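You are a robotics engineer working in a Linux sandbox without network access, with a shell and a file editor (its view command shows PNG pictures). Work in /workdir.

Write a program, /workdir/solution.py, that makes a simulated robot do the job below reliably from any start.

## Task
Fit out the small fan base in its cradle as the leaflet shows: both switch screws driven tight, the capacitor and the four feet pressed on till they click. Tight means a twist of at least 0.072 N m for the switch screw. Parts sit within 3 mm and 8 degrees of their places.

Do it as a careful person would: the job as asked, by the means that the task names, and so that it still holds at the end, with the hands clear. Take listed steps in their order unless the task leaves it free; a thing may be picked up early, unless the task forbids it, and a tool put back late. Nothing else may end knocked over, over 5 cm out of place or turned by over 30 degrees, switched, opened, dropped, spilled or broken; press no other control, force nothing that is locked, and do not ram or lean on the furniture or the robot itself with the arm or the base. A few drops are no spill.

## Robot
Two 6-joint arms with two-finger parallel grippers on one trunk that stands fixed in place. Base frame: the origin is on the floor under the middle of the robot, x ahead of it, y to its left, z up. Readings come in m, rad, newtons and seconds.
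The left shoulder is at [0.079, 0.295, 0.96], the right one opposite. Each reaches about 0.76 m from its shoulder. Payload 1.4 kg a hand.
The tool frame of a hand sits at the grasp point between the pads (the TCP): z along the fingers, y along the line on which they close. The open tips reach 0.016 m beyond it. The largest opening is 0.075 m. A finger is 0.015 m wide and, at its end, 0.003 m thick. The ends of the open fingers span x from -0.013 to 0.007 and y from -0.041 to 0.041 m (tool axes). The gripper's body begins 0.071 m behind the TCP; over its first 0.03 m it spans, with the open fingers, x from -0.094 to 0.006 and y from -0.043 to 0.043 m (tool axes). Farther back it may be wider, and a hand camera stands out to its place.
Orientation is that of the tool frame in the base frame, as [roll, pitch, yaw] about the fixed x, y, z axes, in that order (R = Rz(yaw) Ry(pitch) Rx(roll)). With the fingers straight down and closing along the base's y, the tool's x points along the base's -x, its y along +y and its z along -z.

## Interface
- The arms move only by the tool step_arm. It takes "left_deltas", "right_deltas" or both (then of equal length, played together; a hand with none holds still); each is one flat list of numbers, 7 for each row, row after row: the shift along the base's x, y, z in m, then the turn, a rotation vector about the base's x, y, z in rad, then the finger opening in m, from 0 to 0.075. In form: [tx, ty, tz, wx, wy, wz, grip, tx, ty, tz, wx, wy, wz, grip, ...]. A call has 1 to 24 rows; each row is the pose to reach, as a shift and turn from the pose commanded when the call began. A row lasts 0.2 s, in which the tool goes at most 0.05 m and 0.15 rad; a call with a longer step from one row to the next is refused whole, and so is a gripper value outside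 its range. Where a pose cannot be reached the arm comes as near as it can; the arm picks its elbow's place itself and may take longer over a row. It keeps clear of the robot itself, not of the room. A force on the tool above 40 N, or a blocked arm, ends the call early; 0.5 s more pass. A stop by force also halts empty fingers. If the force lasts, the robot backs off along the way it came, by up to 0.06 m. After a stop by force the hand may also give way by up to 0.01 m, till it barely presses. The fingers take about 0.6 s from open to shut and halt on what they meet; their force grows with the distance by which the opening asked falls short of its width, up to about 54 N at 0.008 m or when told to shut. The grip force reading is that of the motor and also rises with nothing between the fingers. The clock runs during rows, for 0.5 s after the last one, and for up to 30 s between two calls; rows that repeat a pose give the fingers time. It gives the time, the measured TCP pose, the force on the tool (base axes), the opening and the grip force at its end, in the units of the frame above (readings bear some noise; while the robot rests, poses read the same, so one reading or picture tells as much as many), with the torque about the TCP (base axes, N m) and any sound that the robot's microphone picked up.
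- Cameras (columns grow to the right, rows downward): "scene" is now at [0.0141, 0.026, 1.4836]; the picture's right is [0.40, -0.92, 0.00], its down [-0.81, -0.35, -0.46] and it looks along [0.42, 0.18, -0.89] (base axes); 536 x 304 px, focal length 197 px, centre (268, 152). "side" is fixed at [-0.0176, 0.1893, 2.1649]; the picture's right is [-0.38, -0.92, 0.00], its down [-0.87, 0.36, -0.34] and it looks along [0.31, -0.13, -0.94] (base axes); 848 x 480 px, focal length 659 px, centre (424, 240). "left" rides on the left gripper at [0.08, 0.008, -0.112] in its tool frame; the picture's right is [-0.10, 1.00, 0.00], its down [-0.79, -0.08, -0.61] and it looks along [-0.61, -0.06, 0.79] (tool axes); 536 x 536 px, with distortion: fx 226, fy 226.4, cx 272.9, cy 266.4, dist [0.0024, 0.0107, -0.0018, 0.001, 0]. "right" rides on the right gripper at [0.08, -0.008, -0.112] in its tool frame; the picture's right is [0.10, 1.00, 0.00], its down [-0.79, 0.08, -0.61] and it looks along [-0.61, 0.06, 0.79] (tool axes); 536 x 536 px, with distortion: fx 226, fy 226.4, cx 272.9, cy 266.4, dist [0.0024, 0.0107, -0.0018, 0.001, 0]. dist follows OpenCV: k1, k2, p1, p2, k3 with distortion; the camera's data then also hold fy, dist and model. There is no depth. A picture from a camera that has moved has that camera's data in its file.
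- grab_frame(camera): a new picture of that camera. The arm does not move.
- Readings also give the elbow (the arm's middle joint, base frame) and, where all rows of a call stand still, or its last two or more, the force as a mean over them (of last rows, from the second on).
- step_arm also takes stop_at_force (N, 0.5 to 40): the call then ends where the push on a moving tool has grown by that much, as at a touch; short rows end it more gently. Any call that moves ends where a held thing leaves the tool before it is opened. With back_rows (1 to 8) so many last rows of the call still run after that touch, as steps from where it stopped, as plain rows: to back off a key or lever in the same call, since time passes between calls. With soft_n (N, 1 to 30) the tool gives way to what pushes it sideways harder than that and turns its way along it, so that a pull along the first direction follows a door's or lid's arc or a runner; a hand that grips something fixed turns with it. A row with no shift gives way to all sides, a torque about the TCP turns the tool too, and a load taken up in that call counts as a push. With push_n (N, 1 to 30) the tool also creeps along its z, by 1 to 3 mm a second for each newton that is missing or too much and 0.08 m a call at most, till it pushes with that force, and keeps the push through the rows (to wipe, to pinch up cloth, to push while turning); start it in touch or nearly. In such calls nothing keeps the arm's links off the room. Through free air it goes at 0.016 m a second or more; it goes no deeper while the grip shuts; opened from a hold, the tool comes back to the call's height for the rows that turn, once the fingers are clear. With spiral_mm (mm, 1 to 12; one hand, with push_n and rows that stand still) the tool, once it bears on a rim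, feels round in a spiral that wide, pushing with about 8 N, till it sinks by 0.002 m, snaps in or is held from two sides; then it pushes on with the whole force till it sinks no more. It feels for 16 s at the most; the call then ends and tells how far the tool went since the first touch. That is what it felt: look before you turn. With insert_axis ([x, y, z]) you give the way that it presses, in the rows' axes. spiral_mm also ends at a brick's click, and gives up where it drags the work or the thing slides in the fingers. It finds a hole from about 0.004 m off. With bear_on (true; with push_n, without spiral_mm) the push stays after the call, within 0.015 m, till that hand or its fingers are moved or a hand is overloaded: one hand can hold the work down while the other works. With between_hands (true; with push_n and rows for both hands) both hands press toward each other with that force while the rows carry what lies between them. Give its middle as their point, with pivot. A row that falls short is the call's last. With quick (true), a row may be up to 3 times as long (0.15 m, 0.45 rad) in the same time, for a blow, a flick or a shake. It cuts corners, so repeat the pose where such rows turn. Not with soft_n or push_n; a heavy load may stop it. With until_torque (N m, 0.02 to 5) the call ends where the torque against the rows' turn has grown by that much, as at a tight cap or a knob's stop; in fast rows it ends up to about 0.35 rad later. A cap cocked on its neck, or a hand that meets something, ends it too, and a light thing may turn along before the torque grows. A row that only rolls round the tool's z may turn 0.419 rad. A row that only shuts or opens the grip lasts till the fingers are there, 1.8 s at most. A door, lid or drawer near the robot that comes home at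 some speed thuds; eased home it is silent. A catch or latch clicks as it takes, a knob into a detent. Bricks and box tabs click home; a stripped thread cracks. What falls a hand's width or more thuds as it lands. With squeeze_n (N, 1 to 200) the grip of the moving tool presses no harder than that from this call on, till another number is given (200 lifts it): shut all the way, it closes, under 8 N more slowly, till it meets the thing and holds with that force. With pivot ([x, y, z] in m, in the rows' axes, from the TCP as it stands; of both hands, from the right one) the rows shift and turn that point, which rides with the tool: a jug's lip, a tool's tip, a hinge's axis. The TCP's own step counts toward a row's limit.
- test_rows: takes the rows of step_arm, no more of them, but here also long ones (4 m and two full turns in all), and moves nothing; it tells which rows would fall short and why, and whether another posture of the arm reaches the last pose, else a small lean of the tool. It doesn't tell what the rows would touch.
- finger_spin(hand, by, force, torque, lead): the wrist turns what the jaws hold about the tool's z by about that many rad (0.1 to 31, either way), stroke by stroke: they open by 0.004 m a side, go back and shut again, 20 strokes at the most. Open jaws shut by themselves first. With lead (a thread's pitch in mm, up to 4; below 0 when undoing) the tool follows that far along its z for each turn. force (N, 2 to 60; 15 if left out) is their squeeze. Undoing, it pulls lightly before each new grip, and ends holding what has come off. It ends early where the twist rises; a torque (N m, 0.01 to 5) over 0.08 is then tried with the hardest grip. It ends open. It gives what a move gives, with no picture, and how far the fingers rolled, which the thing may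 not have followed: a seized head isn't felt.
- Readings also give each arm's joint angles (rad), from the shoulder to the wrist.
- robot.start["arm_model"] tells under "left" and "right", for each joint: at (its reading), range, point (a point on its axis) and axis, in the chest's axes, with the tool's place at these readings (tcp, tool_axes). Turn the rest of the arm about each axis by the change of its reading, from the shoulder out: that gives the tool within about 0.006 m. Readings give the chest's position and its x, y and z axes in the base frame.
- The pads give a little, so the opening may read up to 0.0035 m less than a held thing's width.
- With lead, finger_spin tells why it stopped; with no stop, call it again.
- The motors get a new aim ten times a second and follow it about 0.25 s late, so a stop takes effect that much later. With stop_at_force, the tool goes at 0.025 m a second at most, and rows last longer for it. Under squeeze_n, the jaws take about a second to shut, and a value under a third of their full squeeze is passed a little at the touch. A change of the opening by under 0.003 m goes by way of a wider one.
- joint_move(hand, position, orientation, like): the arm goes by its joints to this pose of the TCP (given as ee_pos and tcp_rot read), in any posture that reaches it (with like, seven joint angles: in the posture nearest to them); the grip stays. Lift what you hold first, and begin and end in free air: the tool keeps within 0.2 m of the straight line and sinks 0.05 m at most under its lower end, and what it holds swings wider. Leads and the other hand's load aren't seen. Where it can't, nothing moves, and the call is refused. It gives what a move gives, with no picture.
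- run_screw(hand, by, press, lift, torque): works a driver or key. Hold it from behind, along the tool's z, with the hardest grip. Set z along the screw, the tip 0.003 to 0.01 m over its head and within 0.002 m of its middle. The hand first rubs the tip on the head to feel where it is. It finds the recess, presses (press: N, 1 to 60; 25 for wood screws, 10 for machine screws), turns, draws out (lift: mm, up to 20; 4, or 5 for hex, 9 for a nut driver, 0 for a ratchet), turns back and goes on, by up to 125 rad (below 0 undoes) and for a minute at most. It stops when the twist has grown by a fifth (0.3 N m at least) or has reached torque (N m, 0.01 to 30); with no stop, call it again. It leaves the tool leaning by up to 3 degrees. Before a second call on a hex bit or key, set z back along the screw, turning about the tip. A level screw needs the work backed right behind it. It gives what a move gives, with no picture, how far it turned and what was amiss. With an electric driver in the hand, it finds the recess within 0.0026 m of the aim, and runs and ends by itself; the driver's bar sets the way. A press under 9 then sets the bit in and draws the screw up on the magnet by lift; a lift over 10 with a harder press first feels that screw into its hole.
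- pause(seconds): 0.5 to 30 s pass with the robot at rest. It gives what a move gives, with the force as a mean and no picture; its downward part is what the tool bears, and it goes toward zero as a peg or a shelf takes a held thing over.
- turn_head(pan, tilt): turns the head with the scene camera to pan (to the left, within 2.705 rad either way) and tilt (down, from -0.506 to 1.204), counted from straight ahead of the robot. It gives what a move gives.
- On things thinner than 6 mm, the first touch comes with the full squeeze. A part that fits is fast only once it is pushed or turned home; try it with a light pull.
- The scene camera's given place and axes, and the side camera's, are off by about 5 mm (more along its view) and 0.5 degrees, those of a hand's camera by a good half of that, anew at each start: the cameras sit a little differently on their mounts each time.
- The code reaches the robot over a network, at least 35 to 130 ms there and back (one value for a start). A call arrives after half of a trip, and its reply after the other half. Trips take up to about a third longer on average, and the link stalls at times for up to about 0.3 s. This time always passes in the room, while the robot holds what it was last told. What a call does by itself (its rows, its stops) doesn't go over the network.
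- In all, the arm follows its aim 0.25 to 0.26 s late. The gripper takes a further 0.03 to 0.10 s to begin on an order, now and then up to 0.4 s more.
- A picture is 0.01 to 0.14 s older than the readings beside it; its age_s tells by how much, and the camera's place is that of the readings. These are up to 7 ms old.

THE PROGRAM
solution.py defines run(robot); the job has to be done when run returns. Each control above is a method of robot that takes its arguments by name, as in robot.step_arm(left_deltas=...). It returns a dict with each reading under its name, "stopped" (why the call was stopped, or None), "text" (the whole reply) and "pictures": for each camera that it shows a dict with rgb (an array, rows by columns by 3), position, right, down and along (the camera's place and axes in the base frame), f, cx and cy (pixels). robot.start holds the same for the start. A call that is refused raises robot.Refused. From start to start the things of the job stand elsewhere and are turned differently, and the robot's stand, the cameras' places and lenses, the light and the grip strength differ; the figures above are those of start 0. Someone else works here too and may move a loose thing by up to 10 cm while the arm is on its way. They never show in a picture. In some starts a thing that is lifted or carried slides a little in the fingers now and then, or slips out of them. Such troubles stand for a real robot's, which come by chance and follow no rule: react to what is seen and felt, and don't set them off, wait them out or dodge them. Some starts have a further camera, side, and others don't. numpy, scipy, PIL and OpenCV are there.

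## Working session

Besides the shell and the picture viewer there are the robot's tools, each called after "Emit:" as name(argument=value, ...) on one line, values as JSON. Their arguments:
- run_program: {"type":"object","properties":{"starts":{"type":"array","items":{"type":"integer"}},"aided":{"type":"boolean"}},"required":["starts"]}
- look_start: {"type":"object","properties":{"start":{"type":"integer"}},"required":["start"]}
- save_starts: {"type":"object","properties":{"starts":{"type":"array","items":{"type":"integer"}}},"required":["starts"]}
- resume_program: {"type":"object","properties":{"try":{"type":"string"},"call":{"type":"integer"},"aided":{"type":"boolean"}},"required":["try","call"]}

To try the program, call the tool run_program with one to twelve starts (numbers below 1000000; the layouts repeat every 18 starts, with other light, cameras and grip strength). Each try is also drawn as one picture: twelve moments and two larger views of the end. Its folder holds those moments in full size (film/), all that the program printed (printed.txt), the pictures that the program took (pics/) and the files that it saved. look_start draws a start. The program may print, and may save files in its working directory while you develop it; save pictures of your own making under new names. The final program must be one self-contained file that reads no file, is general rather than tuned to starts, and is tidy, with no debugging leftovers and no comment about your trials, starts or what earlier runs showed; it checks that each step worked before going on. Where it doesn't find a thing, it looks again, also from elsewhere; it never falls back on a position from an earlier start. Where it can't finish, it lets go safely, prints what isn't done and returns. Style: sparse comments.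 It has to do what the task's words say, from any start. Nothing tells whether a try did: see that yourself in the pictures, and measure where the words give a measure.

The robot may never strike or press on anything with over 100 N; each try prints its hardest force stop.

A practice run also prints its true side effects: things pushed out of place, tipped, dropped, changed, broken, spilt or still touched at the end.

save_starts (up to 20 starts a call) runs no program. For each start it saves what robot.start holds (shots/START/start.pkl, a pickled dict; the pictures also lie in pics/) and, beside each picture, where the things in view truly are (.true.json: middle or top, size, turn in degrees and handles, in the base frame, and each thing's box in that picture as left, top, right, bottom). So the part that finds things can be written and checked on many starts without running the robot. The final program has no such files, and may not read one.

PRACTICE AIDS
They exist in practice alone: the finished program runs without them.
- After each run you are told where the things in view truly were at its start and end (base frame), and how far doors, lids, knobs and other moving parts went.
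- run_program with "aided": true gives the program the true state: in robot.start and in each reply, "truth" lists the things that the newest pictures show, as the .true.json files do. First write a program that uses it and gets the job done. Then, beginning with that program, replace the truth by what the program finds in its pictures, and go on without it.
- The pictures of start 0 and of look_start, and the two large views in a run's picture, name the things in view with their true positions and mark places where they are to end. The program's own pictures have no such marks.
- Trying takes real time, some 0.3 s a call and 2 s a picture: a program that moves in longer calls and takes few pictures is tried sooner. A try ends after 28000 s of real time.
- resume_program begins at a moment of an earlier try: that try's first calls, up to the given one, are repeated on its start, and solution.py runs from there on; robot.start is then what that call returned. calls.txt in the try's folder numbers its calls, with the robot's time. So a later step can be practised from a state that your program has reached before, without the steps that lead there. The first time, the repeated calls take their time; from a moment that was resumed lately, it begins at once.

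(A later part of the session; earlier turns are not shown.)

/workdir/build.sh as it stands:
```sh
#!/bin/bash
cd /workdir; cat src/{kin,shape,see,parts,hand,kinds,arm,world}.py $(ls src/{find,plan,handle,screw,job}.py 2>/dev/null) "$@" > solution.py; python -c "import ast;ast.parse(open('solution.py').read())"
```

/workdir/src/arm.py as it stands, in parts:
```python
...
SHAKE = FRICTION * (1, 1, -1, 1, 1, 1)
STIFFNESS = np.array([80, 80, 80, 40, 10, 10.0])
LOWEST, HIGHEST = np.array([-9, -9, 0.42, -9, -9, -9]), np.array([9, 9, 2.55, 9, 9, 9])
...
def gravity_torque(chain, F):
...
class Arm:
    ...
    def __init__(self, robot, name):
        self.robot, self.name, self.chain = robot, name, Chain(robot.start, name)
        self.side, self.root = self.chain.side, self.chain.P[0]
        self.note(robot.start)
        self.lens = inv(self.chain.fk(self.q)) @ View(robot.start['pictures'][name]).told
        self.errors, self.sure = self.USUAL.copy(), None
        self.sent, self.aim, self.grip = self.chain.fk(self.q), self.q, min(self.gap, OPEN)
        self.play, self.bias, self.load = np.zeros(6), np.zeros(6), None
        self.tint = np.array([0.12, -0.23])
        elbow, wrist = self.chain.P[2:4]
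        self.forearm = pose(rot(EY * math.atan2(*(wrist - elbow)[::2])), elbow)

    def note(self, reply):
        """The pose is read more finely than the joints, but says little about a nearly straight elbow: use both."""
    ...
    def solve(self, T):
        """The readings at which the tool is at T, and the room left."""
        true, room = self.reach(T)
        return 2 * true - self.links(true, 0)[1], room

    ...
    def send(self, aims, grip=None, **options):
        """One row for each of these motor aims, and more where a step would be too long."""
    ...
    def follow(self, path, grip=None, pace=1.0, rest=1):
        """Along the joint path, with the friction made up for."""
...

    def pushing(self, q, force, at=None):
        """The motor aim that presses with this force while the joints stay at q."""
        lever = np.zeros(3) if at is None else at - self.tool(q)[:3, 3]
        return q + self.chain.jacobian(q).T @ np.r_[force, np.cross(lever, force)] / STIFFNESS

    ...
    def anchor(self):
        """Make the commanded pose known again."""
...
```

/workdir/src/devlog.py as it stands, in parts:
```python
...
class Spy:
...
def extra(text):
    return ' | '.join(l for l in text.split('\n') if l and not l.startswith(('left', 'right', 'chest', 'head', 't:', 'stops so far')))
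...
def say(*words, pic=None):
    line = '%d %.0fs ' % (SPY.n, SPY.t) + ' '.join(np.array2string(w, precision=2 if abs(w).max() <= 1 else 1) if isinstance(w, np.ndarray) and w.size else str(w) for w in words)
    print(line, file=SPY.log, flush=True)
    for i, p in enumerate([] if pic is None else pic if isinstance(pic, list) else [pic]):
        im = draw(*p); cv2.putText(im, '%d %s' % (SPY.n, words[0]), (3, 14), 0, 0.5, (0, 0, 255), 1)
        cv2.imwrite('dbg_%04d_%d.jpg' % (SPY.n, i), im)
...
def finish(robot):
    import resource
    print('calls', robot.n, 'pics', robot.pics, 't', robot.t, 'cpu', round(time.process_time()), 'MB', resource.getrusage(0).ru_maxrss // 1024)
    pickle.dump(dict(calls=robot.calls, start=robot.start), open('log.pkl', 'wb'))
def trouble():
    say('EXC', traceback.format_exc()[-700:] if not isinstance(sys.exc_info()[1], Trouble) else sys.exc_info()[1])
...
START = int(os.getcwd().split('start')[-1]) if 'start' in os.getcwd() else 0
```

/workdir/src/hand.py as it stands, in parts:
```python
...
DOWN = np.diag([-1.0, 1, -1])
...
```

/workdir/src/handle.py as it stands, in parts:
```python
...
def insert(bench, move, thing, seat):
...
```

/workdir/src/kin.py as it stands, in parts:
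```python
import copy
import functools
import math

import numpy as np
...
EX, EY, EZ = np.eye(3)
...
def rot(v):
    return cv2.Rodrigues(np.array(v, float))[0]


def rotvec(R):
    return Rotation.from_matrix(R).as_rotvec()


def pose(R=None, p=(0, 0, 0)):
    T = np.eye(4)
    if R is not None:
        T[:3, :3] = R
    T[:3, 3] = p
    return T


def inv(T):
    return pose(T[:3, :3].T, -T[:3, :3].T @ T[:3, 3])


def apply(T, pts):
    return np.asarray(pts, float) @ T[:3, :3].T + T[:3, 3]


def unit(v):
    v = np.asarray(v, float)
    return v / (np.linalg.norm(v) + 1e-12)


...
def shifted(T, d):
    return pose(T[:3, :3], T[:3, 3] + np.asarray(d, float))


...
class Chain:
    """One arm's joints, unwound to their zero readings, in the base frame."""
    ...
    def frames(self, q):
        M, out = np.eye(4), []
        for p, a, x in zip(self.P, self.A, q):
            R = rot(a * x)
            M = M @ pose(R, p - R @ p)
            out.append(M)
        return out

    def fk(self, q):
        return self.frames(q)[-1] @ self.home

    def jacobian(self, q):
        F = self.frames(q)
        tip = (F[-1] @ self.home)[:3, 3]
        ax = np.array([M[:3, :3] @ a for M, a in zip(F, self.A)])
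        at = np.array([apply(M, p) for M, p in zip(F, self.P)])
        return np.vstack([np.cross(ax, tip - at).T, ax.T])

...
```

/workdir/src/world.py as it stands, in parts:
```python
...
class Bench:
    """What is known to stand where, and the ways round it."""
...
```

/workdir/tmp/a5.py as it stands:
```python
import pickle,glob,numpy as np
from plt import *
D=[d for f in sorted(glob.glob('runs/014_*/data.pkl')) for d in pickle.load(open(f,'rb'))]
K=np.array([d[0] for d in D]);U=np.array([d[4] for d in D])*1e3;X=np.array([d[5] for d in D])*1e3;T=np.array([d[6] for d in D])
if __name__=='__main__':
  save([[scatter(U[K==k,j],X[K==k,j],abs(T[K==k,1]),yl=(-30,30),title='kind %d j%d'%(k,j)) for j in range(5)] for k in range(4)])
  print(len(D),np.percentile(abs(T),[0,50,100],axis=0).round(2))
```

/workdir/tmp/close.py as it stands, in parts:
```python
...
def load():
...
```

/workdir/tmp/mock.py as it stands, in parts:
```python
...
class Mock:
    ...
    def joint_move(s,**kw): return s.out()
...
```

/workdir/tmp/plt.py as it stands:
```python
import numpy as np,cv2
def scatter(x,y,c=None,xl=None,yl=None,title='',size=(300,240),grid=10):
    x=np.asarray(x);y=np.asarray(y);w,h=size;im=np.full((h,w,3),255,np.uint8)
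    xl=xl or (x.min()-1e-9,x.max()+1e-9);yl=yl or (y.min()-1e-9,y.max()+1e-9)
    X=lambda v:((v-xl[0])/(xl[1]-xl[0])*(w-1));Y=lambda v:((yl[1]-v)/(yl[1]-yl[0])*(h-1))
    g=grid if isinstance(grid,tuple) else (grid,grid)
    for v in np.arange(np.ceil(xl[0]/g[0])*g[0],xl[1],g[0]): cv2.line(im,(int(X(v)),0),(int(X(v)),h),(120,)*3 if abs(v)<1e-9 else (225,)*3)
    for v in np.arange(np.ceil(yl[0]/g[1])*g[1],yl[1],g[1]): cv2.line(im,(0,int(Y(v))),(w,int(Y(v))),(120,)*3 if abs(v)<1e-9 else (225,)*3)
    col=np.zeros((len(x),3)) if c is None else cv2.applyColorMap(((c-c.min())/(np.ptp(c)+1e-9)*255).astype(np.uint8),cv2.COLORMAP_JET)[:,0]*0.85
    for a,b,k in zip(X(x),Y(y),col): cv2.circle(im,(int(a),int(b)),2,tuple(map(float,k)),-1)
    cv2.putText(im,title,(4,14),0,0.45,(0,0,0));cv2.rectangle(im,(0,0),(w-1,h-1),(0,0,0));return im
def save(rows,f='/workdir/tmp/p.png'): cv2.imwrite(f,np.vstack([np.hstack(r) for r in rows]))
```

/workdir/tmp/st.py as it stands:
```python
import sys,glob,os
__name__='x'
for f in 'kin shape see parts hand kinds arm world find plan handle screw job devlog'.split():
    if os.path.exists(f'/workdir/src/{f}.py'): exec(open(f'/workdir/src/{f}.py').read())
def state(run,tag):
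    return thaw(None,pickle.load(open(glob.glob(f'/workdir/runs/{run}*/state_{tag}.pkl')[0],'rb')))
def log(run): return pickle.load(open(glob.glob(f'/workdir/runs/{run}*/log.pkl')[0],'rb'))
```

View /workdir/tmp/p.png

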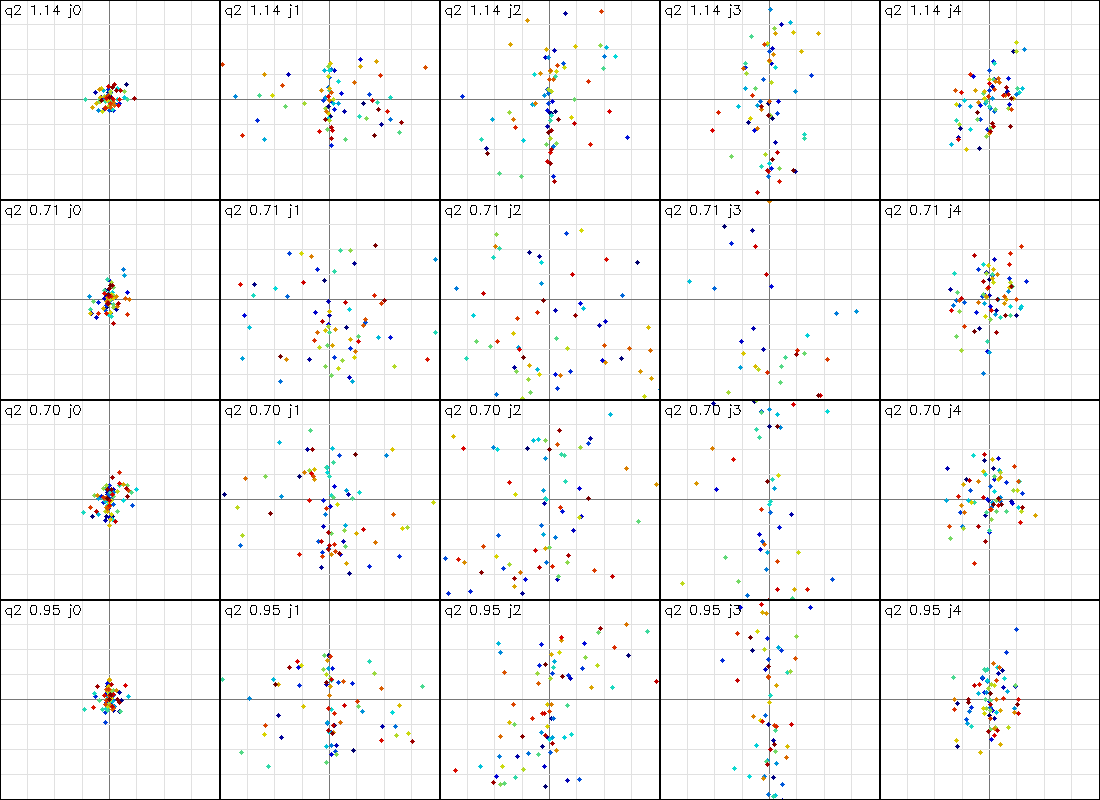

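```bash
cd /workdir; cat > tmp/a8.py <<'E'
import pickle,numpy as np
D=pickle.load(open('runs/014_start1/data.pkl','rb'))
S=[d for d in D if d[1]==-1 and d[2]==1]
for d in S[:48]: print('%.1f q2 %4.0f  u'%(d[7],d[3][2]*1e3),' '.join('%4.0f'%x for x in d[4]*1e3),' d',' '.join('%5.1f'%x for x in d[5]*1e3))
E
python tmp/a8.py
```

```text
87.0 q2  713  u   24    0  -45   27   -0   -0  d   1.2   1.9 -32.3  16.3  -0.2  -0.6
88.0 q2  680  u    0   -0   25   42  -51  -33  d   1.4  -6.1 -26.2   9.9 -10.0  -2.0
89.2 q2  654  u    0  104    0  -42   23  -34  d   0.5  27.2   7.2  -8.3   3.8  -0.7
90.3 q2  661  u  -21  -58   63   48  -28   29  d   0.6  -9.1   3.5   6.1  -2.6   5.3
91.3 q2  665  u  -31   61    0  -23   49    0  d  -2.5   7.2  12.7  -4.6  14.1   0.4
92.2 q2  678  u   30  -81    0   -0    0   -0  d   6.4  -0.1 -18.4   2.2   1.2  -0.4
93.2 q2  659  u   -0  -46   38   25  -21   41  d   1.8   0.5  -2.0   5.9  -0.0   9.4
94.2 q2  657  u   36 -104   58  -23   -0  -47  d   4.8  -7.4 -13.4   2.2  -1.7 -12.5
95.2 q2  644  u   -0    0   43  -40   -0   -0  d   1.3   5.1 -20.5  10.1   1.3  -0.7
96.2 q2  623  u  -34    0   46    0   -0   38  d  -6.5   0.4 -19.2   7.3  -0.4   5.2
97.1 q2  604  u   -0   62   27  -45   -0   23  d  -0.2  31.2 -11.5  -0.6   0.8   2.2
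98.0 q2  593  u  -28  -76   42  -36   32  -30  d  -2.2 -22.3  -2.0  -3.6   4.9  -1.1
99.0 q2  591  u   30  -48    0  -42  -50  -36  d   4.2   4.5 -45.1  14.0 -13.4  -5.2
100.0 q2  546  u    0   -0   44  -38  -39  -28  d   0.9  -7.7  -7.8  -5.1  -7.4  -2.3
101.2 q2  538  u  -17   -0   58  -47   24   26  d  -0.2  -1.8  -2.8   1.6   3.9   1.2
102.2 q2  535  u    0    0   36  -44    0   29  d   0.3  14.6  -6.3   4.6   2.6   1.1
103.1 q2  529  u  -15 -101   28  -23   -0  -23  d   1.4 -13.2 -47.0  -8.0  -1.2   0.1
104.2 q2  482  u   -0   59    0   51   33  -30  d   0.8  67.5 -128.2  72.9   9.1  -0.9
105.1 q2  353  u  -21  -53   44   -0   50   47  d  -0.1  15.3 -26.7  20.2  12.2   9.7
106.1 q2  327  u    0   -0   29  -22   51   -0  d   0.3  17.8  19.2  15.2  13.0  -0.1
107.2 q2  346  u  -34  -90    0   -0   -0  -33  d  -5.0 -56.9  33.9 -24.6   2.1  -4.8
108.2 q2  380  u   -0  -86   61   -0  -42    0  d  -0.3  54.2 -40.7  64.7  -6.8  -0.3
109.2 q2  339  u   30  -78    0  -36  -20  -45  d   7.3 -38.6   2.8 -31.7  -2.1  -8.4
110.2 q2  342  u  -30   -0    0  -24   -0    0  d  -5.6  31.7  11.2  10.5  -0.1  -0.5
111.4 q2  353  u  -21  -72    0  -32   -0  -24  d  -1.4  -8.2  34.1  -1.6   1.8   0.4
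112.4 q2  387  u  -17 -101   50  -42  -50  -20  d   0.4 -17.8   4.6  -7.7 -11.4  -1.1
113.3 q2  392  u   -0   -0    0   -0  -31   26  d   0.3  29.2 -12.6  29.2  -3.1   2.6
114.3 q2  379  u  -24  -57   56   -0  -50    0  d  -1.2  -7.2  27.7 -14.1 -11.8   1.3
115.4 q2  407  u  -20  -47   64  -32  -44   -0  d   0.2  19.7   3.0  11.0  -7.6  -1.3
116.8 q2  410  u  -24  -42   65  -26   21   42  d   0.5  19.8 -15.3  31.1   2.1  11.1
117.7 q2  395  u  -27   -0   61  -25   49   -0  d  -0.7  27.8  20.4   7.3  12.7   0.1
118.7 q2  415  u  -19  -66   50  -39  -26  -43  d  -0.8 -38.8  30.4 -27.2  -4.0  -9.1
119.6 q2  445  u  -26  -81   37  -45   -0    0  d   0.6  -1.7  18.3  -1.6   0.8   0.4
120.6 q2  464  u   26  -41    0  -45  -30   47  d   7.1  -4.0  48.8 -24.2  -1.0  10.1
121.7 q2  512  u   15  -80   25   -0  -39   37  d   1.7 -42.8  49.5  -5.9  -7.5   4.5
122.7 q2  562  u  -24  -42    0  -36  -45  -44  d  -1.4   0.1  -2.4  -4.5  -8.5  -6.1
123.8 q2  560  u   -0  -77   38  -25   40   31  d   0.6 -10.6  21.6  -4.1  11.5   3.9
125.0 q2  581  u   33   -0   48  -27   -0    0  d   5.9   0.7  26.6 -12.8   2.1   0.8
126.0 q2  608  u  -28   -0   34   -0   43   -0  d  -1.4  -0.8   6.9  -1.5  12.0   0.5
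127.1 q2  615  u   -0  -53   43  -34   -0  -19  d  -1.5   1.4  12.2  -4.6  -0.3  -1.1
128.1 q2  627  u  -25  -93   64   -0   44  -20  d  -0.5  -7.5  19.2   0.6  10.8   1.2
129.1 q2  646  u  -16   -0   38   -0   -0  -23  d  -1.5  -4.8   7.8  -5.1   1.2  -0.4
130.1 q2  654  u  -25   -0    0   -0   44  -42  d  -0.7   0.3 -43.0  14.9  10.2  -5.5
131.1 q2  611  u  -17 -102   50  -28   -0  -35  d   0.0 -23.8   9.8  -5.3   1.1  -3.7
132.0 q2  621  u  -23  -64    0   -0  -48  -21  d   1.0   3.7  -6.5   4.0  -7.5   0.0
133.2 q2  614  u  -25  -65    0   -0   -0  -33  d   0.5  -3.1 -34.6  12.2  -1.3   0.3
134.1 q2  579  u  -15  -51    0  -38   -0  -19  d  -0.7  10.2 -11.6  10.4   1.6   0.3
135.2 q2  568  u   -0  -41   45  -51   -0  -47  d  -0.2  -9.3   3.8 -12.4   0.4  -9.3
```

```bash
cd /workdir; sed -n 90,92p runs/014_start1/calls.txt | cut -c1-400; cat > tmp/a9.py <<'E'
import pickle,numpy as np
from plt import *
from scipy.ndimage import gaussian_filter1d as G
rows=[]
for s in (0,1,2,5):
  D=pickle.load(open(f'runs/014_start{s}/data.pkl','rb'));row=[]
  for side in (1,-1):
    S=[d for d in D if d[1]==side]
    U=np.array([d[4] for d in S])*1e3;X=np.array([d[5] for d in S])*1e3;Q=np.array([d[3] for d in S]);n=len(S)
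    r=[]
    for j,th in enumerate((15,40,25,22,20)):
        f=np.sign(U[:,j])*np.maximum(abs(U[:,j])-th,0);r.append(G(X[:,j]-f*(f@X[:,j])/(f@f),2.5))
    row.append(scatter(np.tile(np.arange(n),4),np.r_[r[1],r[2],r[3],Q[:,2]*20],np.repeat([0,1,2,3.],n),yl=(-25,38),size=(650,220),grid=(75,10),title='start %d side %d: j1 blue j2 cyan j3 yellow q2 red'%(s,side)))
  rows.append(row)
save(rows)
E
python tmp/a9.py
```

```text
90 93.2 s step_arm
91 94.2 s step_arm
92 95.2 s step_arm
```

View /workdir/tmp/p.png

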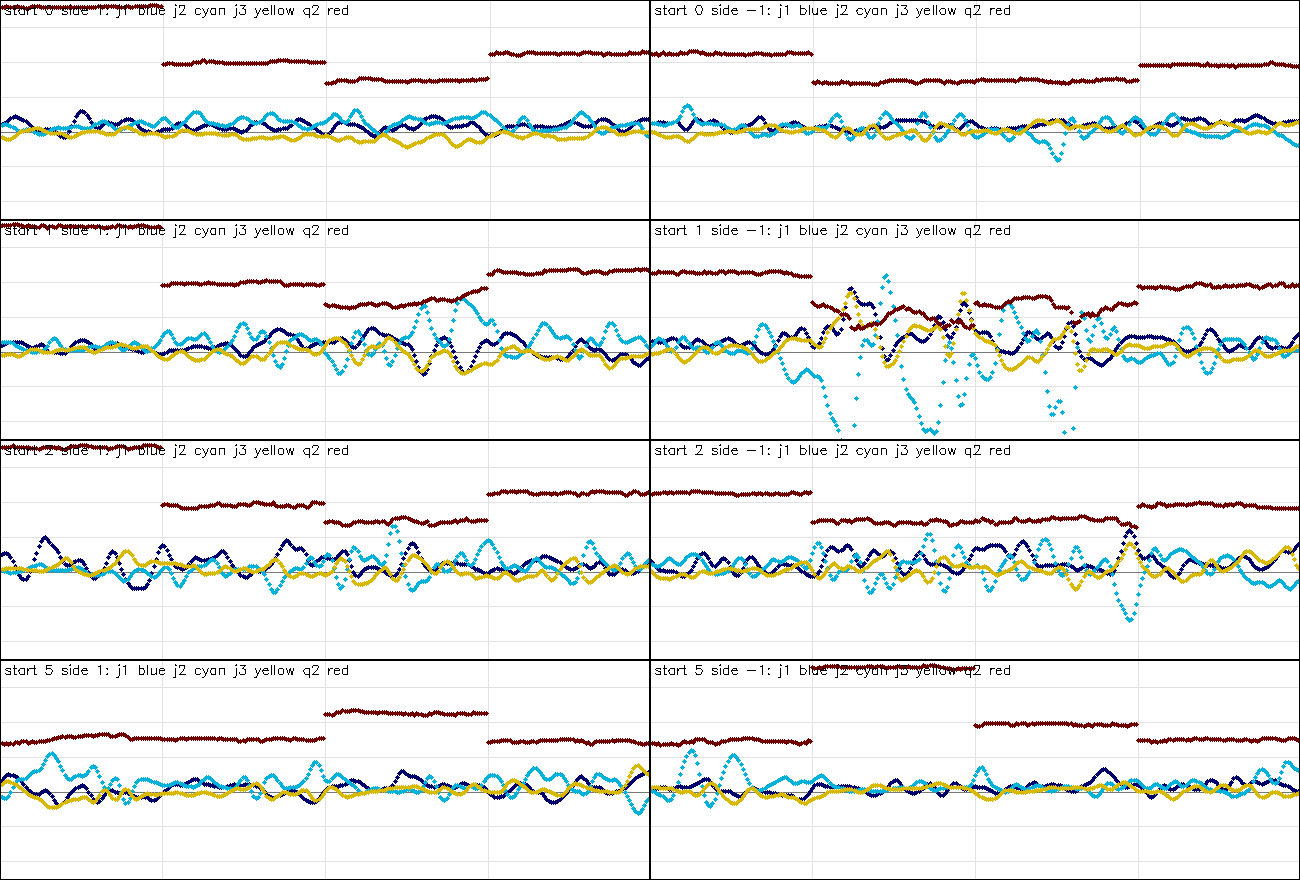

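```bash
cd /workdir; cat > tmp/a10.py <<'E'
exec(open('/workdir/tmp/st.py').read())
np.set_printoptions(precision=2)
A=[];y=[];RR=[]
for s in range(8):
  L=log(f'014_start{s}') ;D=pickle.load(open(f'runs/014_start{s}/data.pkl','rb'))
  for h,side in (('left',1),('right',-1)):
    ch=Chain(L['start'],h);S=[d for d in D if d[1]==side]
    U=np.array([d[4] for d in S])*1e3;X=np.array([d[5] for d in S])*1e3;Q=np.array([d[3] for d in S]);n=len(S)
    f=np.sign(U[:,2])*np.maximum(abs(U[:,2])-25,0);r=X[:,2]-f*(f@X[:,2])/(f@f)
    Ji=np.array([np.linalg.inv(ch.jacobian(q)) for q in Q]);dx=np.array([ch.jacobian(q)@x for q,x in zip(Q,X)]);ux=np.array([ch.jacobian(q)@x for q,x in zip(Q,U)])
    for i in range(n):
        if i%75>=8 and 0.55<Q[i,2]<0.8:
            g=Ji[i,2];A.append([g[:3]@dx[i-k,:3] for k in range(1,7)]+[g[3:]@dx[i-k,3:] for k in range(1,7)]+[X[i-k,2] for k in range(0)]+[1]);y.append(r[i]);RR.append([r[i-k] for k in range(8)]+[s%4])
A=np.array(A);y=np.array(y);c=np.linalg.lstsq(A,y,rcond=None)[0];print(len(y),c,y.std(),(y-A@c).std())
RR=np.array(RR)
for k in range(4): print(k,np.corrcoef(RR[RR[:,-1]==k,:-1].T)[0],RR[RR[:,-1]==k,0].std())
L=log('014_start1');print({(tuple(c[2]['chest position']),) for c in L['calls'] if 'chest position' in c[2]}, {tuple(np.ravel(c[2]['chest axes'])[[1,2,5]]) for c in L['calls'] if 'chest axes' in c[2]})
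print({extra(c[2]['text'])[:200] for c in L['calls']})
E
python tmp/a10.py
```

```text
1576 [ 0.14  0.05 -0.02  0.03 -0.01  0.02  0.13  0.04 -0.03  0.02 -0.    0.02  1.9 ] 12.347687294573182 11.988188307823552
0 [ 1.    0.29  0.08  0.02 -0.12 -0.21 -0.12  0.01] 9.929022959343417
1 [1.   0.33 0.16 0.11 0.06 0.01 0.06 0.14] 14.141558684025286
2 [ 1.    0.11  0.1  -0.04 -0.08 -0.02 -0.02 -0.04] 10.741226890745581
3 [ 1.    0.23  0.06 -0.01  0.11  0.07  0.13  0.08] 14.027900067432117
{((0.0, -0.0001, 0.9601),), ((0.0001, -0.0001, 0.9601),), ((-0.0001, -0.0001, 0.9601),)} {(np.float64(0.0), np.float64(0.0), np.float64(0.0)), (np.float64(0.0), np.float64(0.0001), np.float64(0.0)), (np.float64(-0.0001), np.float64(0.0), np.float64(0.0)), (np.float64(0.0), np.float64(-0.0001), np.float64(0.0)), (np.float64(0.0001), np.float64(0.0), np.float64(0.0))}
{''}
```

```bash
cd /workdir; cat > tmp/e5.py <<'E'
def run(robot):
    robot=Spy(robot)
    try:
        W=Bench(robot);a=W.arms[START%2];a.anchor()
        q=np.array([0.1,0.95,0.42,0.9,1.57,0]);a.follow([q],0.03)
        def jm(q):
            T=a.chain.fk(q);t=robot.t
            a.note(robot.joint_move(hand=a.name,position=T[:3,3].tolist(),orientation=Rotation.from_matrix(T[:3,:3]).as_euler('xyz').tolist(),like=np.insert(q,2,0).tolist()));a.sent=T;a.aim=q
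        def show(name,f,n=12):
            out=[];t=robot.t
            for i in range(n): f(i);out.append((a.q-q)[2]*1e3)
            say(name,'%.1fs'%((robot.t-t)/n),np.array(out).round())
        E=np.eye(6)
        show('jm',lambda i:jm(q),4)
        show('zero',lambda i:a.send([q]),6)
        show('j5',lambda i:a.send([q+E[5]*0.04*(-1)**i,q]))
        show('j0',lambda i:a.send([q+E[0]*0.025*(-1)**i,q]))
        show('j4',lambda i:a.send([q+E[4]*0.04*(-1)**i,q]))
        show('j3',lambda i:a.send([q+E[3]*0.04*(-1)**i,q]))
        show('j1',lambda i:a.send([q+E[1]*0.06*(-1)**i,q]))
        show('j4tiny',lambda i:a.send([q+E[4]*0.002*(-1)**i]))
        show('j4quick',lambda i:a.send([q+E[4]*0.04*(-1)**i,q],quick=True))
        show('jm j4',lambda i:jm(q+E[4]*0.04*(-1)**i))
        show('jm j0',lambda i:jm(q+E[0]*0.025*(-1)**i))
        S=np.array([0,-1,2,-1,0,0])/2;u=np.r_[0:100:10,100:-60:-10]*1e-3
        show('stair jm',lambda i:jm(q+S*u[i]),len(u))
        show('stair',lambda i:a.send([q+S*u[i]]),len(u))
        for d in (0.0005,0.001,0.002,0.004,0.008):
            T=a.chain.fk(np.array([0.1,0.95,0.24,0.9,1.57,0]));F=a.chain.frames(np.array([0.1,0.95,0.24,0.9,1.57,0]));r=unit(apply(F[3],a.chain.P[3])-apply(F[1],a.chain.P[1]))
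            T=shifted(T,r*d)
            say(d,robot._r.test_rows(**{a.name+'_deltas':np.r_[T[:3,3]-a.sent[:3,3],rotvec(T[:3,:3]@a.sent[:3,:3].T),0.03].tolist()})['text'][:300])
    except Exception: trouble()
    finish(robot)
E
./build.sh src/devlog.py tmp/e5.py
```

```text
(no output)
```

Emit:
run_program(starts=[0], aided=true)

```text
start 0: the program ran to its end; ended at 153 s after 177 calls; force stops 0; side effects: none; picture: runs/015_start0/film.png
truly, at the start (base frame, m): red piano key middle [0.424, 0.286, 0.753], turned 80.0 degrees; white piano key middle [0.444, 0.33, 0.753], turned -173.0 degrees; yellow piano key middle [0.444, -0.005, 0.753], turned 131.0 degrees; blue piano key middle [0.397, 0.219, 0.753], turned 142.0 degrees; piano switch middle [0.426, 0.114, 0.751], turned -80.0 degrees; ballast weight middle [0.42, -0.194, 0.749], turned -70.0 degrees; terminal block middle [0.381, -0.06, 0.747], turned 44.0 degrees; cord grommet middle [0.408, 0.442, 0.748], turned 180.0 degrees; vented base plate middle [0.572, 0.422, 0.758], turned -69.0 degrees; switch screw middle [0.695, 0.029, 0.748], turned -19.0 degrees; switch screw middle [0.642, 0.002, 0.748], turned -19.0 degrees; run capacitor middle [0.36, 0.036, 0.753], turned -83.0 degrees; push-in foot middle [0.652, -0.081, 0.752], turned 26.0 degrees; push-in foot middle [0.405, -0.139, 0.752], turned 92.0 degrees; push-in foot middle [0.445, -0.14, 0.752], turned 106.0 degrees; push-in foot middle [0.45, -0.088, 0.752], turned 71.0 degrees
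truly, at the end (base frame, m): red piano key middle [0.424, 0.286, 0.753], turned 80.0 degrees; white piano key middle [0.444, 0.33, 0.753], turned -173.0 degrees; yellow piano key middle [0.444, -0.005, 0.753], turned 131.0 degrees; blue piano key middle [0.397, 0.219, 0.753], turned 142.0 degrees; piano switch middle [0.426, 0.114, 0.751], turned -80.0 degrees; ballast weight middle [0.42, -0.194, 0.749], turned -70.0 degrees; terminal block middle [0.381, -0.06, 0.747], turned 44.0 degrees; cord grommet middle [0.408, 0.442, 0.748], turned 180.0 degrees; vented base plate middle [0.572, 0.422, 0.758], turned -69.0 degrees; switch screw middle [0.695, 0.029, 0.748], turned -19.0 degrees; switch screw middle [0.642, 0.002, 0.748], turned -19.0 degrees; run capacitor middle [0.36, 0.036, 0.753], turned -83.0 degrees; push-in foot middle [0.652, -0.081, 0.752], turned 26.0 degrees; push-in foot middle [0.405, -0.139, 0.752], turned 92.0 degrees; push-in foot middle [0.445, -0.14, 0.752], turned 106.0 degrees; push-in foot middle [0.45, -0.088, 0.752], turned 71.0 degrees
calls 172 pics 0 t 152.2 cpu 1 MB 97
```

```bash
cd /workdir; cut -c1-330 runs/015_start0/log.txt
```

```text
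6 7s jm 0.7s [ -8. -16. -16. -17.]
12 11s zero 0.8s [-17. -18. -18. -18. -19. -19.]
24 23s j5 1.0s [-25.  44.  14. -15.  14. -19. -17. -17.  -3. -20.  -4.  26.]
36 35s j0 1.0s [20. 21. 21. 22. 21. 23. 22. 23. 22. 21. 22. 22.]
48 47s j4 1.0s [ 11.  11.   5.   0.  -1.  -5.  -3. -31.  13.  28.  27.  18.]
60 60s j3 1.0s [ 21.  34.  -4. -38.  -6. -16.  14.  11.  25.  45.  21.   6.]
72 72s j1 1.0s [-10.  10.  -7.  27.  14.  44. -12.  51.  40.  37.   1.   4.]
84 81s j4tiny 0.8s [20. 20. 20. 20. 20. 20. 20. 20. 20. 20. 18. 18.]
96 93s j4quick 1.0s [16. 30. 31. 20. 34. 25. 23. 35. 33. 23. 32. 31.]
108 102s jm j4 0.8s [ 10.  -8.  22.  19.  20.   5.   6. -41.   4.  29. -34.  39.]
120 112s jm j0 0.8s [-18.  -2.   1.  -1.   2.  -1.   2.   0.   2.   1.   2.   0.]
146 132s stair jm 0.8s [  1.   1.   1.   1.  31.  32.  32.  54.  55.  55.  84.  84.  84.  84.  83.  83.  83.  82.  44.  43.  43.  43. -20. -20. -20. -20.]
172 152s stair 0.8s [-20. -20. -20.  15.  16.  16.  16.  61.  61.  72.  72.  72.  73.  74.  74.  74.  74.  74.  48.  37.  34.  33.   2.   1.   0. -47.]
172 152s 0.0005 every row is in reach
172 152s 0.001 every row is in reach
172 152s 0.002 every row is in reach
172 152s 0.004 left hand would fall short: row 1 (row 1: the arm is stretched; short by 0.026 m and 0.052 rad; no clear posture reaches the last pose from here; it does with the tool turned by [0.07, -0.192, 0.157] rad about the base axes)
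172 152s 0.008 left hand would fall short: row 1 (row 1: the arm is stretched; short by 0.039 m and 0.087 rad; no clear posture reaches the last pose from here; it does with the tool turned by [-0.035, -0.262, 0.0] rad about the base axes)
```

```bash
cd /workdir; cat > tmp/a6.py <<'E'
from a5 import *
Q=np.array([d[3] for d in D]);np.set_printoptions(precision=2,suppress=True,linewidth=200)
for lo,hi in ((0.55,0.68),(0.68,0.73),(0.73,0.8),(0.8,1),(1,1.3),(1.3,2)):
  s='q2 %.2f '%lo
  for k in range(4):
    for j1 in (0,1):
      m=(Q[:,2]>lo)&(Q[:,2]<hi)&(K==k)&(U[:,2]==0)&((U[:,1]!=0)==j1)
      if m.sum()>5: s+=' | k%d%s %3d %.2f %.2f'%(k,' +'[j1],m.sum(),np.mean(abs(X[m,2])>2.5),np.mean(abs(X[m,2])>6))
  print(s)
print('still joints sd',[np.percentile(abs(X[(U[:,j]==0)&(Q[:,2]>0.8),j]),[50,80,95]) for j in range(6)])
# does a still joint go back toward its last move?
for j in range(6):
    prev=np.r_[np.zeros(2),X[:-2,j]];m=(U[:,j]==0)&(Q[:,2]>0.8);pu=np.r_[np.zeros(2),U[:-2,j]]
    print(j,np.linalg.lstsq(np.c_[prev,pu,np.ones(len(m))][m],X[m,j],rcond=None)[0])
for k in range(3):
  for j in range(6):
    s='k%d j%d '%(k,j)
    for sg in (-1,1):
        m=(K==k)&(U[:,j]*sg>0)&(Q[:,2]>0.8)&(X[:,j]*sg>1.5)
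        A=np.c_[U[m,j]*sg,np.ones(m.sum())] if j!=1 else np.c_[U[m,j]*sg,np.ones(m.sum()),abs(T[m,1])-10]
        c=np.linalg.lstsq(A,X[m,j]*sg,rcond=None)[0];s+=' gain %.2f thr %.1f %s sd %.1f |'%(c[0],-c[1]/c[0],-c[2:]/c[0],(X[m,j]*sg-A@c).std())
    print(s)
E
python tmp/a6.py
```

```text
q2 0.55  | k1   12 0.83 0.50 | k1+  24 0.71 0.67 | k2+   7 0.86 0.29 | k3   15 0.53 0.27 | k3+  19 0.89 0.63
q2 0.68  | k0   17 0.47 0.24 | k0+  25 0.64 0.32 | k1   25 0.32 0.20 | k1+  30 0.50 0.33 | k2   23 0.52 0.35 | k2+  44 0.55 0.34 | k3   31 0.71 0.32 | k3+  38 0.89 0.71
q2 0.73  | k0   44 0.45 0.30 | k0+  52 0.46 0.33 | k1   44 0.32 0.16 | k1+  57 0.51 0.28 | k2   56 0.45 0.14 | k2+  90 0.70 0.31 | k3   20 0.70 0.55 | k3+  34 0.65 0.41
q2 0.80  | k0   71 0.31 0.17 | k0+  83 0.52 0.30 | k1   35 0.31 0.14 | k1+  64 0.34 0.20 | k2   48 0.23 0.00 | k2+  60 0.25 0.05 | k3   58 0.26 0.10 | k3+  87 0.49 0.36
q2 1.00  | k0   46 0.22 0.07 | k0+  66 0.32 0.12 | k1   29 0.21 0.07 | k1+  61 0.20 0.07 | k2   38 0.16 0.05 | k2+  50 0.12 0.06 | k3   40 0.10 0.00 | k3+  83 0.18 0.05
q2 1.30  | k0   16 0.00 0.00 | k0+  34 0.09 0.00 | k1   27 0.04 0.04 | k1+  35 0.00 0.00 | k2   24 0.00 0.00 | k2+  39 0.03 0.00 | k3   23 0.00 0.00 | k3+  35 0.00 0.00
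still joints sd [array([0.79, 1.47, 2.62]), array([0.54, 1.25, 3.24]), array([ 0.85,  2.92, 10.51]), array([0.72, 1.73, 4.55]), array([0.71, 1.55, 2.18]), array([0.55, 1.07, 1.67])]
0 [ 0.1   0.02 -0.01]
1 [-0.04  0.01  0.08]
2 [ 0.17 -0.05  0.42]
3 [-0.01 -0.01 -0.01]
4 [0.03 0.02 0.01]
5 [0.   0.01 0.03]
k0 j0  gain 0.26 thr 8.3 [] sd 2.3 | gain 0.24 thr 6.4 [] sd 2.0 |
k0 j1  gain 0.28 thr 26.1 [3.37] sd 5.7 | gain 0.47 thr 32.7 [4.26] sd 6.5 |
k0 j2  gain 0.16 thr -11.9 [] sd 6.0 | gain 0.37 thr 5.3 [] sd 7.2 |
k0 j3  gain 0.24 thr 3.1 [] sd 3.7 | gain 0.25 thr 7.7 [] sd 3.9 |
k0 j4  gain 0.30 thr 15.8 [] sd 1.8 | gain 0.30 thr 17.9 [] sd 1.6 |
k0 j5  gain 0.34 thr 16.8 [] sd 2.1 | gain 0.32 thr 16.4 [] sd 2.1 |
k1 j0  gain 0.25 thr 9.6 [] sd 2.0 | gain 0.29 thr 9.8 [] sd 2.0 |
k1 j1  gain 0.42 thr 41.3 [2.65] sd 5.4 | gain 0.51 thr 34.0 [2.79] sd 6.1 |
k1 j2  gain 0.32 thr 12.9 [] sd 6.5 | gain 0.34 thr -3.7 [] sd 6.7 |
k1 j3  gain 0.31 thr 12.7 [] sd 3.6 | gain 0.31 thr 12.2 [] sd 3.4 |
k1 j4  gain 0.30 thr 14.8 [] sd 1.8 | gain 0.32 thr 14.5 [] sd 2.1 |
k1 j5  gain 0.35 thr 18.7 [] sd 1.9 | gain 0.33 thr 17.6 [] sd 1.7 |
k2 j0  gain 0.53 thr 9.5 [] sd 2.0 | gain 0.47 thr 7.9 [] sd 1.9 |
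k2 j1  gain 0.41 thr 15.9 [-1.34] sd 6.5 | gain 0.61 thr 14.5 [0.28] sd 6.4 |
k2 j2  gain 0.37 thr 5.3 [] sd 6.3 | gain 0.43 thr 0.7 [] sd 7.7 |
k2 j3  gain 0.40 thr 6.9 [] sd 3.8 | gain 0.45 thr 4.7 [] sd 4.3 |
k2 j4  gain 0.54 thr 13.1 [] sd 1.8 | gain 0.54 thr 13.3 [] sd 2.1 |
k2 j5  gain 0.54 thr 12.4 [] sd 2.0 | gain 0.56 thr 12.0 [] sd 2.1 |
```

```bash
cd /workdir; cat > tmp/a6.py <<'E'
from a5 import *
from scipy.optimize import least_squares
Q=np.array([d[3] for d in D]);np.set_printoptions(precision=2,suppress=True,linewidth=200)
for j in (0,1,4,5):
    m=(U[2:,j]==0)&(U[:-2,j]==0)&(abs(X[2:,j])<5)&(abs(X[:-2,j])<5)&(Q[2:,2]>0.8);print(j,'corr',np.corrcoef(X[2:,j][m],X[:-2,j][m])[0,1],X[2:,j][m].std())
for k in (1,2):
  for j in range(6):
    s='k%d j%d '%(k,j)
    for sg in (-1,1):
        m=(K==k)&(U[:,j]*sg>0)&(Q[:,2]>0.8)
        u,x,t=U[m,j]*sg,X[m,j]*sg,abs(T[m,1])-10
        f=lambda p:p[0]*np.logaddexp(0,(u-p[1]-p[2]*t*(j==1))/2)*2-x
        r=least_squares(f,[0.5,u.min()*0.8,0.],loss='soft_l1',f_scale=2);small=(f(r.x)+x)<8;s+=' %s sd %.1f small %.1f|'%(r.x,r.fun.std(),r.fun[small].std())
    print(s)
E
python tmp/a6.py
```

```text
0 corr 0.10505207009434428 1.0028536344709482
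1 corr -0.14460769559892567 0.7764397230690571
4 corr -0.17513148363012998 0.8019813328187269
5 corr -0.3323998141620333 0.7266667774222785
k1 j0  [ 0.44 20.31  0.  ] sd 2.0 small 2.0| [ 0.43 17.72  0.  ] sd 2.0 small 2.0|
k1 j1  [ 0.48 47.39  3.21] sd 5.1 small 3.6| [ 0.57 39.51  2.98] sd 6.2 small 5.7|
k1 j2  [ 0.54 34.82  0.  ] sd 8.1 small 6.7| [ 0.45 10.83  0.  ] sd 8.9 small 7.4|
k1 j3  [ 0.38 20.42  0.  ] sd 3.8 small 3.6| [ 0.37 19.07  0.  ] sd 3.9 small 3.4|
k1 j4  [ 0.34 18.57  0.  ] sd 1.8 small 1.8| [ 0.35 16.79  0.  ] sd 2.1 small 2.0|
k1 j5  [ 0.41 22.12  0.  ] sd 1.7 small 1.8| [ 0.39 21.27  0.  ] sd 1.7 small 1.8|
k2 j0  [ 0.66 12.37  0.  ] sd 2.0 small 1.8| [ 0.65 12.54  0.  ] sd 1.9 small 1.9|
k2 j1  [ 0.6  31.03  1.03] sd 7.0 small 3.8| [ 0.71 20.61  1.89] sd 6.9 small 3.5|
k2 j2  [ 0.53 18.19  0.  ] sd 7.2 small 5.5| [ 0.7  17.64  0.  ] sd 8.2 small 6.5|
k2 j3  [ 0.51 13.21  0.  ] sd 4.0 small 3.4| [0.52 8.59 0.  ] sd 4.4 small 4.2|
k2 j4  [ 0.58 14.42  0.  ] sd 1.9 small 1.8| [ 0.6  15.62  0.  ] sd 2.1 small 1.9|
k2 j5  [ 0.59 13.92  0.  ] sd 2.0 small 1.6| [ 0.65 14.64  0.  ] sd 2.2 small 2.0|
```

```bash
cd /workdir; cat > tmp/a11.py <<'E'
exec(open('/workdir/tmp/st.py').read())
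L=log('015_start0');q=np.array([0.1,0.95,0.42,0.9,1.57,0])
for n in list(range(1,7))+list(range(11,27))+list(range(96,111)):
    k,kw,o=L['calls'][n];print(n,k[:4],o['t'],(np.array(o['left_joint angles'])[[0,1,3,4,5,6]]-q)*1e3)
print(L['calls'][100][2]['text'][:200])
E
python tmp/a11.py
```

```text
1 step 3.6 [ -1. -16.  37.  -8.  -1.   2.]
2 join 4.3 [  1. -11.  -8.  -3.   1.   2.]
3 join 5.1 [  1. -11. -17.   4.   1.   2.]
4 join 5.9 [  1. -11. -17.   4.   1.   2.]
5 join 6.6 [  1.  -9. -17.   4.   1.   2.]
6 step 7.4 [  1.  -9. -17.   4.   1.   2.]
11 step 11.2 [  1.  -9. -19.   4.   1.   2.]
12 step 12.2 [  1.  -6. -26.   9.   1.   9.]
13 step 13.2 [  1.  -6.  44. -12.   1.  -5.]
14 step 14.1 [ -1.  -6.  15. -12.  -1.   7.]
15 step 15.1 [  1.  -6. -15.   1.  -1.  -9.]
16 step 16.1 [ 1. -6. 15. -5.  1.  5.]
17 step 17.1 [  1.  -6. -19.   2.  -1.  -7.]
18 step 18.0 [  1.  -6. -17.   6.  -1.   9.]
19 step 19.0 [  1.  -6. -17.   8.  -1.  -9.]
20 step 20.0 [ 1. -6. -3.  8.  1.  5.]
21 step 20.9 [  1.  -4. -20.   9.   1.  -2.]
22 step 21.9 [ 1. -4. -3.  8.  1.  7.]
23 step 22.9 [ 1. -4. 27. -3.  1. -7.]
24 step 23.8 [ 1. -4. 20. -6.  1. -7.]
25 step 24.8 [-1. -4. 22. -6.  1. -7.]
26 step 25.8 [ 1. -4. 22. -6.  1. -7.]
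96 join 93.5 [-1. -4. 11. -5. 20. -5.]
97 join 94.2 [ -1.  -2.  -8.  -3. -17.  -5.]
98 join 95.0 [-1. -4. 22. -8. 15. -5.]
99 join 95.8 [  1.  -2.  20.  -6. -13.  -5.]
100 join 96.7 [-1. -2. 20. -8. 13. -5.]
101 join 97.5 [ -1.  -2.   6.  -5. -17.  -5.]
102 join 98.2 [-1. -2.  6. -5. 18. -5.]
103 join 99.0 [  1.  -1. -41.  13. -11.  -5.]
104 join 99.8 [-1. -1.  4.  8. 17. -3.]
105 join 100.7 [  1.  -1.  29.  -3. -13.  -3.]
106 join 101.5 [ -1.   1. -34.   6.  13.  -5.]
107 join 102.2 [ -1.  -1.  39. -12. -15.  -5.]
108 join 103.0 [ 15.  -1. -19.  -5. -18.  -3.]
109 join 103.8 [-18.   1.  -1.   1. -11.  -5.]
110 join 104.6 [ 19.  -1.   1.  -1. -11.  -3.]
t: 96.7
left_ee_pos: [0.6753, 0.2413, 1.028]
left_tcp_rot: [3.122, 0.862, 3.035]
left_wrist_force: [-6.6, 1.3, -3.9]
left_ft_torque: [-0.03, -0.04, -0.06]
left_finger_gap: 0.0296
left_grasp_force: 0.1
```

```bash
cd /workdir; python - <<'E'
s=open('src/arm.py').read()
s=s.replace("""STIFFNESS = ""","""# a short pulse of the aim moves a joint by GAIN times what the pulse has beyond BREAKAWAY
GAIN, BREAKAWAY = np.array([0.65, 0.68, 0.62, 0.54, 0.6, 0.62]), np.array([12, 25, 17, 11, 14.5, 14]) * 1e-3
STIFFNESS = """)
s=s.replace("""    def pushing(self""","""    def lean(self):
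        \"\"\"How far the aim must lie from the joints to leave them at ease.\"\"\"
        weight = 9.81 * self.load.kind.mass if self.load else 0
        return self.chain.jacobian(self.q)[2] * weight / STIFFNESS + (0, -0.005, -0.002, -0.001, 0, 0)

    def pulse(self, step, more=0):
        \"\"\"Move some joints by a small step, while friction keeps the others where they are.\"\"\"
        before, ease = self.q, self.q + self.lean()
        load = abs(gravity_torque(self.chain, self.chain.frames(self.q))[1]) - 10
        kick = np.sign(step) * (BREAKAWAY + (0, 0.0015 * load, 0, 0, 0, 0) + more) + step / GAIN
        text = self.send([ease + kick] * 2 + [ease + step], quick=True)
        self.play = np.clip(self.play + (self.q - before) / 0.003, -1, 1)
        return text

    def settle(self, T, weights, offset=0, tries=10):
        \"\"\"Pulse the fewest joints that will do, till the tool's weighted error (shift and turn, base axes) is under 1.\"\"\"
        more = np.zeros((2, 6))
        for turn in range(tries + 1):
            tool = self.tool()
            error = weights @ np.r_[(T - tool)[:3, 3], rotvec(T[:3, :3] @ tool[:3, :3].T)] + offset
            if error @ error < 1 or turn == tries:
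                return np.linalg.norm(error)
            J, best = weights @ self.chain.jacobian(self.q + self.errors[:6]), (np.inf, None)
            for chosen in itertools.product((0, 1), repeat=6):
                A = J * chosen
                step = np.linalg.solve(A.T @ A + np.eye(6) * 300, A.T @ error)
                cost = np.sum((error - J @ step) ** 2) + 300 * step @ step + np.dot(chosen, (0.15, 0.5, 0.3, 0.06, 0.04, 0.02)) + 9 * (sum(chosen) == 0)
                best = min(best, (cost, step), key=lambda b: b[0])
            step, before = best[1] / max(1, abs(best[1]).max() / 0.025), self.q
            way = (step > 0).astype(int), np.arange(6)
            self.pulse(step, more[way])
            more[way] += np.clip((step - self.q + before) * np.sign(step) * 0.6, -0.003, 0.004)
            self.dbg.append((step, self.q - before, error))

    def pushing(self""")
s=s.replace("self.tint = np.array([0.12, -0.23])","self.tint, self.dbg = np.array([0.12, -0.23]), []")
open('src/arm.py','w').write(s)
s=open('src/kin.py').read()
s=s.replace("import functools\n","import functools\nimport itertools\n")
open('src/kin.py','w').write(s)
E
cat > tmp/e6.py <<'E'
def run(robot):
    robot=Spy(robot);D=[]
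    try:
        W=Bench(robot);a=W.arms[START%2];rng=np.random.default_rng(START);a.anchor()
        P=[(0.36,0.1),(0.46,0.2),(0.52,0.4),(0.56,0.5),(0.6,0.65),(0.675,0.9)]
        for k in range(3):
            r,t=P[(k*2+START//2)%6]
            for trial in range(9):
                R=rot(EZ*-0.1*a.side)@rot(-EY*t)@rot(EZ*rng.uniform(-1,1)*(trial%2))@DOWN
                T=pose(R,np.r_[a.root[:2]+r*np.array([math.cos(0.1),-a.side*math.sin(0.1)]),0.9]+rng.normal(0,0.003,3))
                if a.solve(T)[1]<=0: continue
                a.follow([a.solve(shifted(T,(-0.01,rng.normal(0,0.02),0.03)))[0],a.solve(shifted(T,EZ*0.008))[0],a.solve(shifted(T,EZ*0.004))[0]],0.03)
                e0=(a.tool()-T)[:3,3];a.dbg=[]
                if trial%3:
                    J=a.chain.jacobian(a.q)[:,1];S=np.eye(6);S[:,2]-=J/J[2]*(np.arange(6)!=2)
                    Wt=np.diag(1/np.array([0.0006,0.0006,0.002,0.03,0.03,0.012]))@S
                    m=a.settle(T,Wt,np.eye(6)[2]*1.5,12);e1=S[:3,:3]@(a.tool()-T)[:3,3]
                    a.pulse(np.eye(6)[1]*-(e1[2]+0.001)/J[2]);e2=S[:3,:3]@(a.tool()-T)[:3,3]
                else:
                    m=a.settle(T,np.diag(1/np.array([0.001,0.001,0.001,0.04,0.04,0.04])),0,12);e1=e2=(a.tool()-T)[:3,3]
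                say('I' if trial%3 else 'G','q2 %.2f n %d m %.1f'%(a.q[2],len(a.dbg),m),e0*1e3,e1*1e3,e2*1e3)
                D.append((trial%3>0,a.q,a.dbg,m,e0,e1,e2))
    except Exception: trouble()
    pickle.dump(D,open('data.pkl','wb'))
    finish(robot)
E
./build.sh src/devlog.py tmp/e6.py
```

```text
(no output)
```

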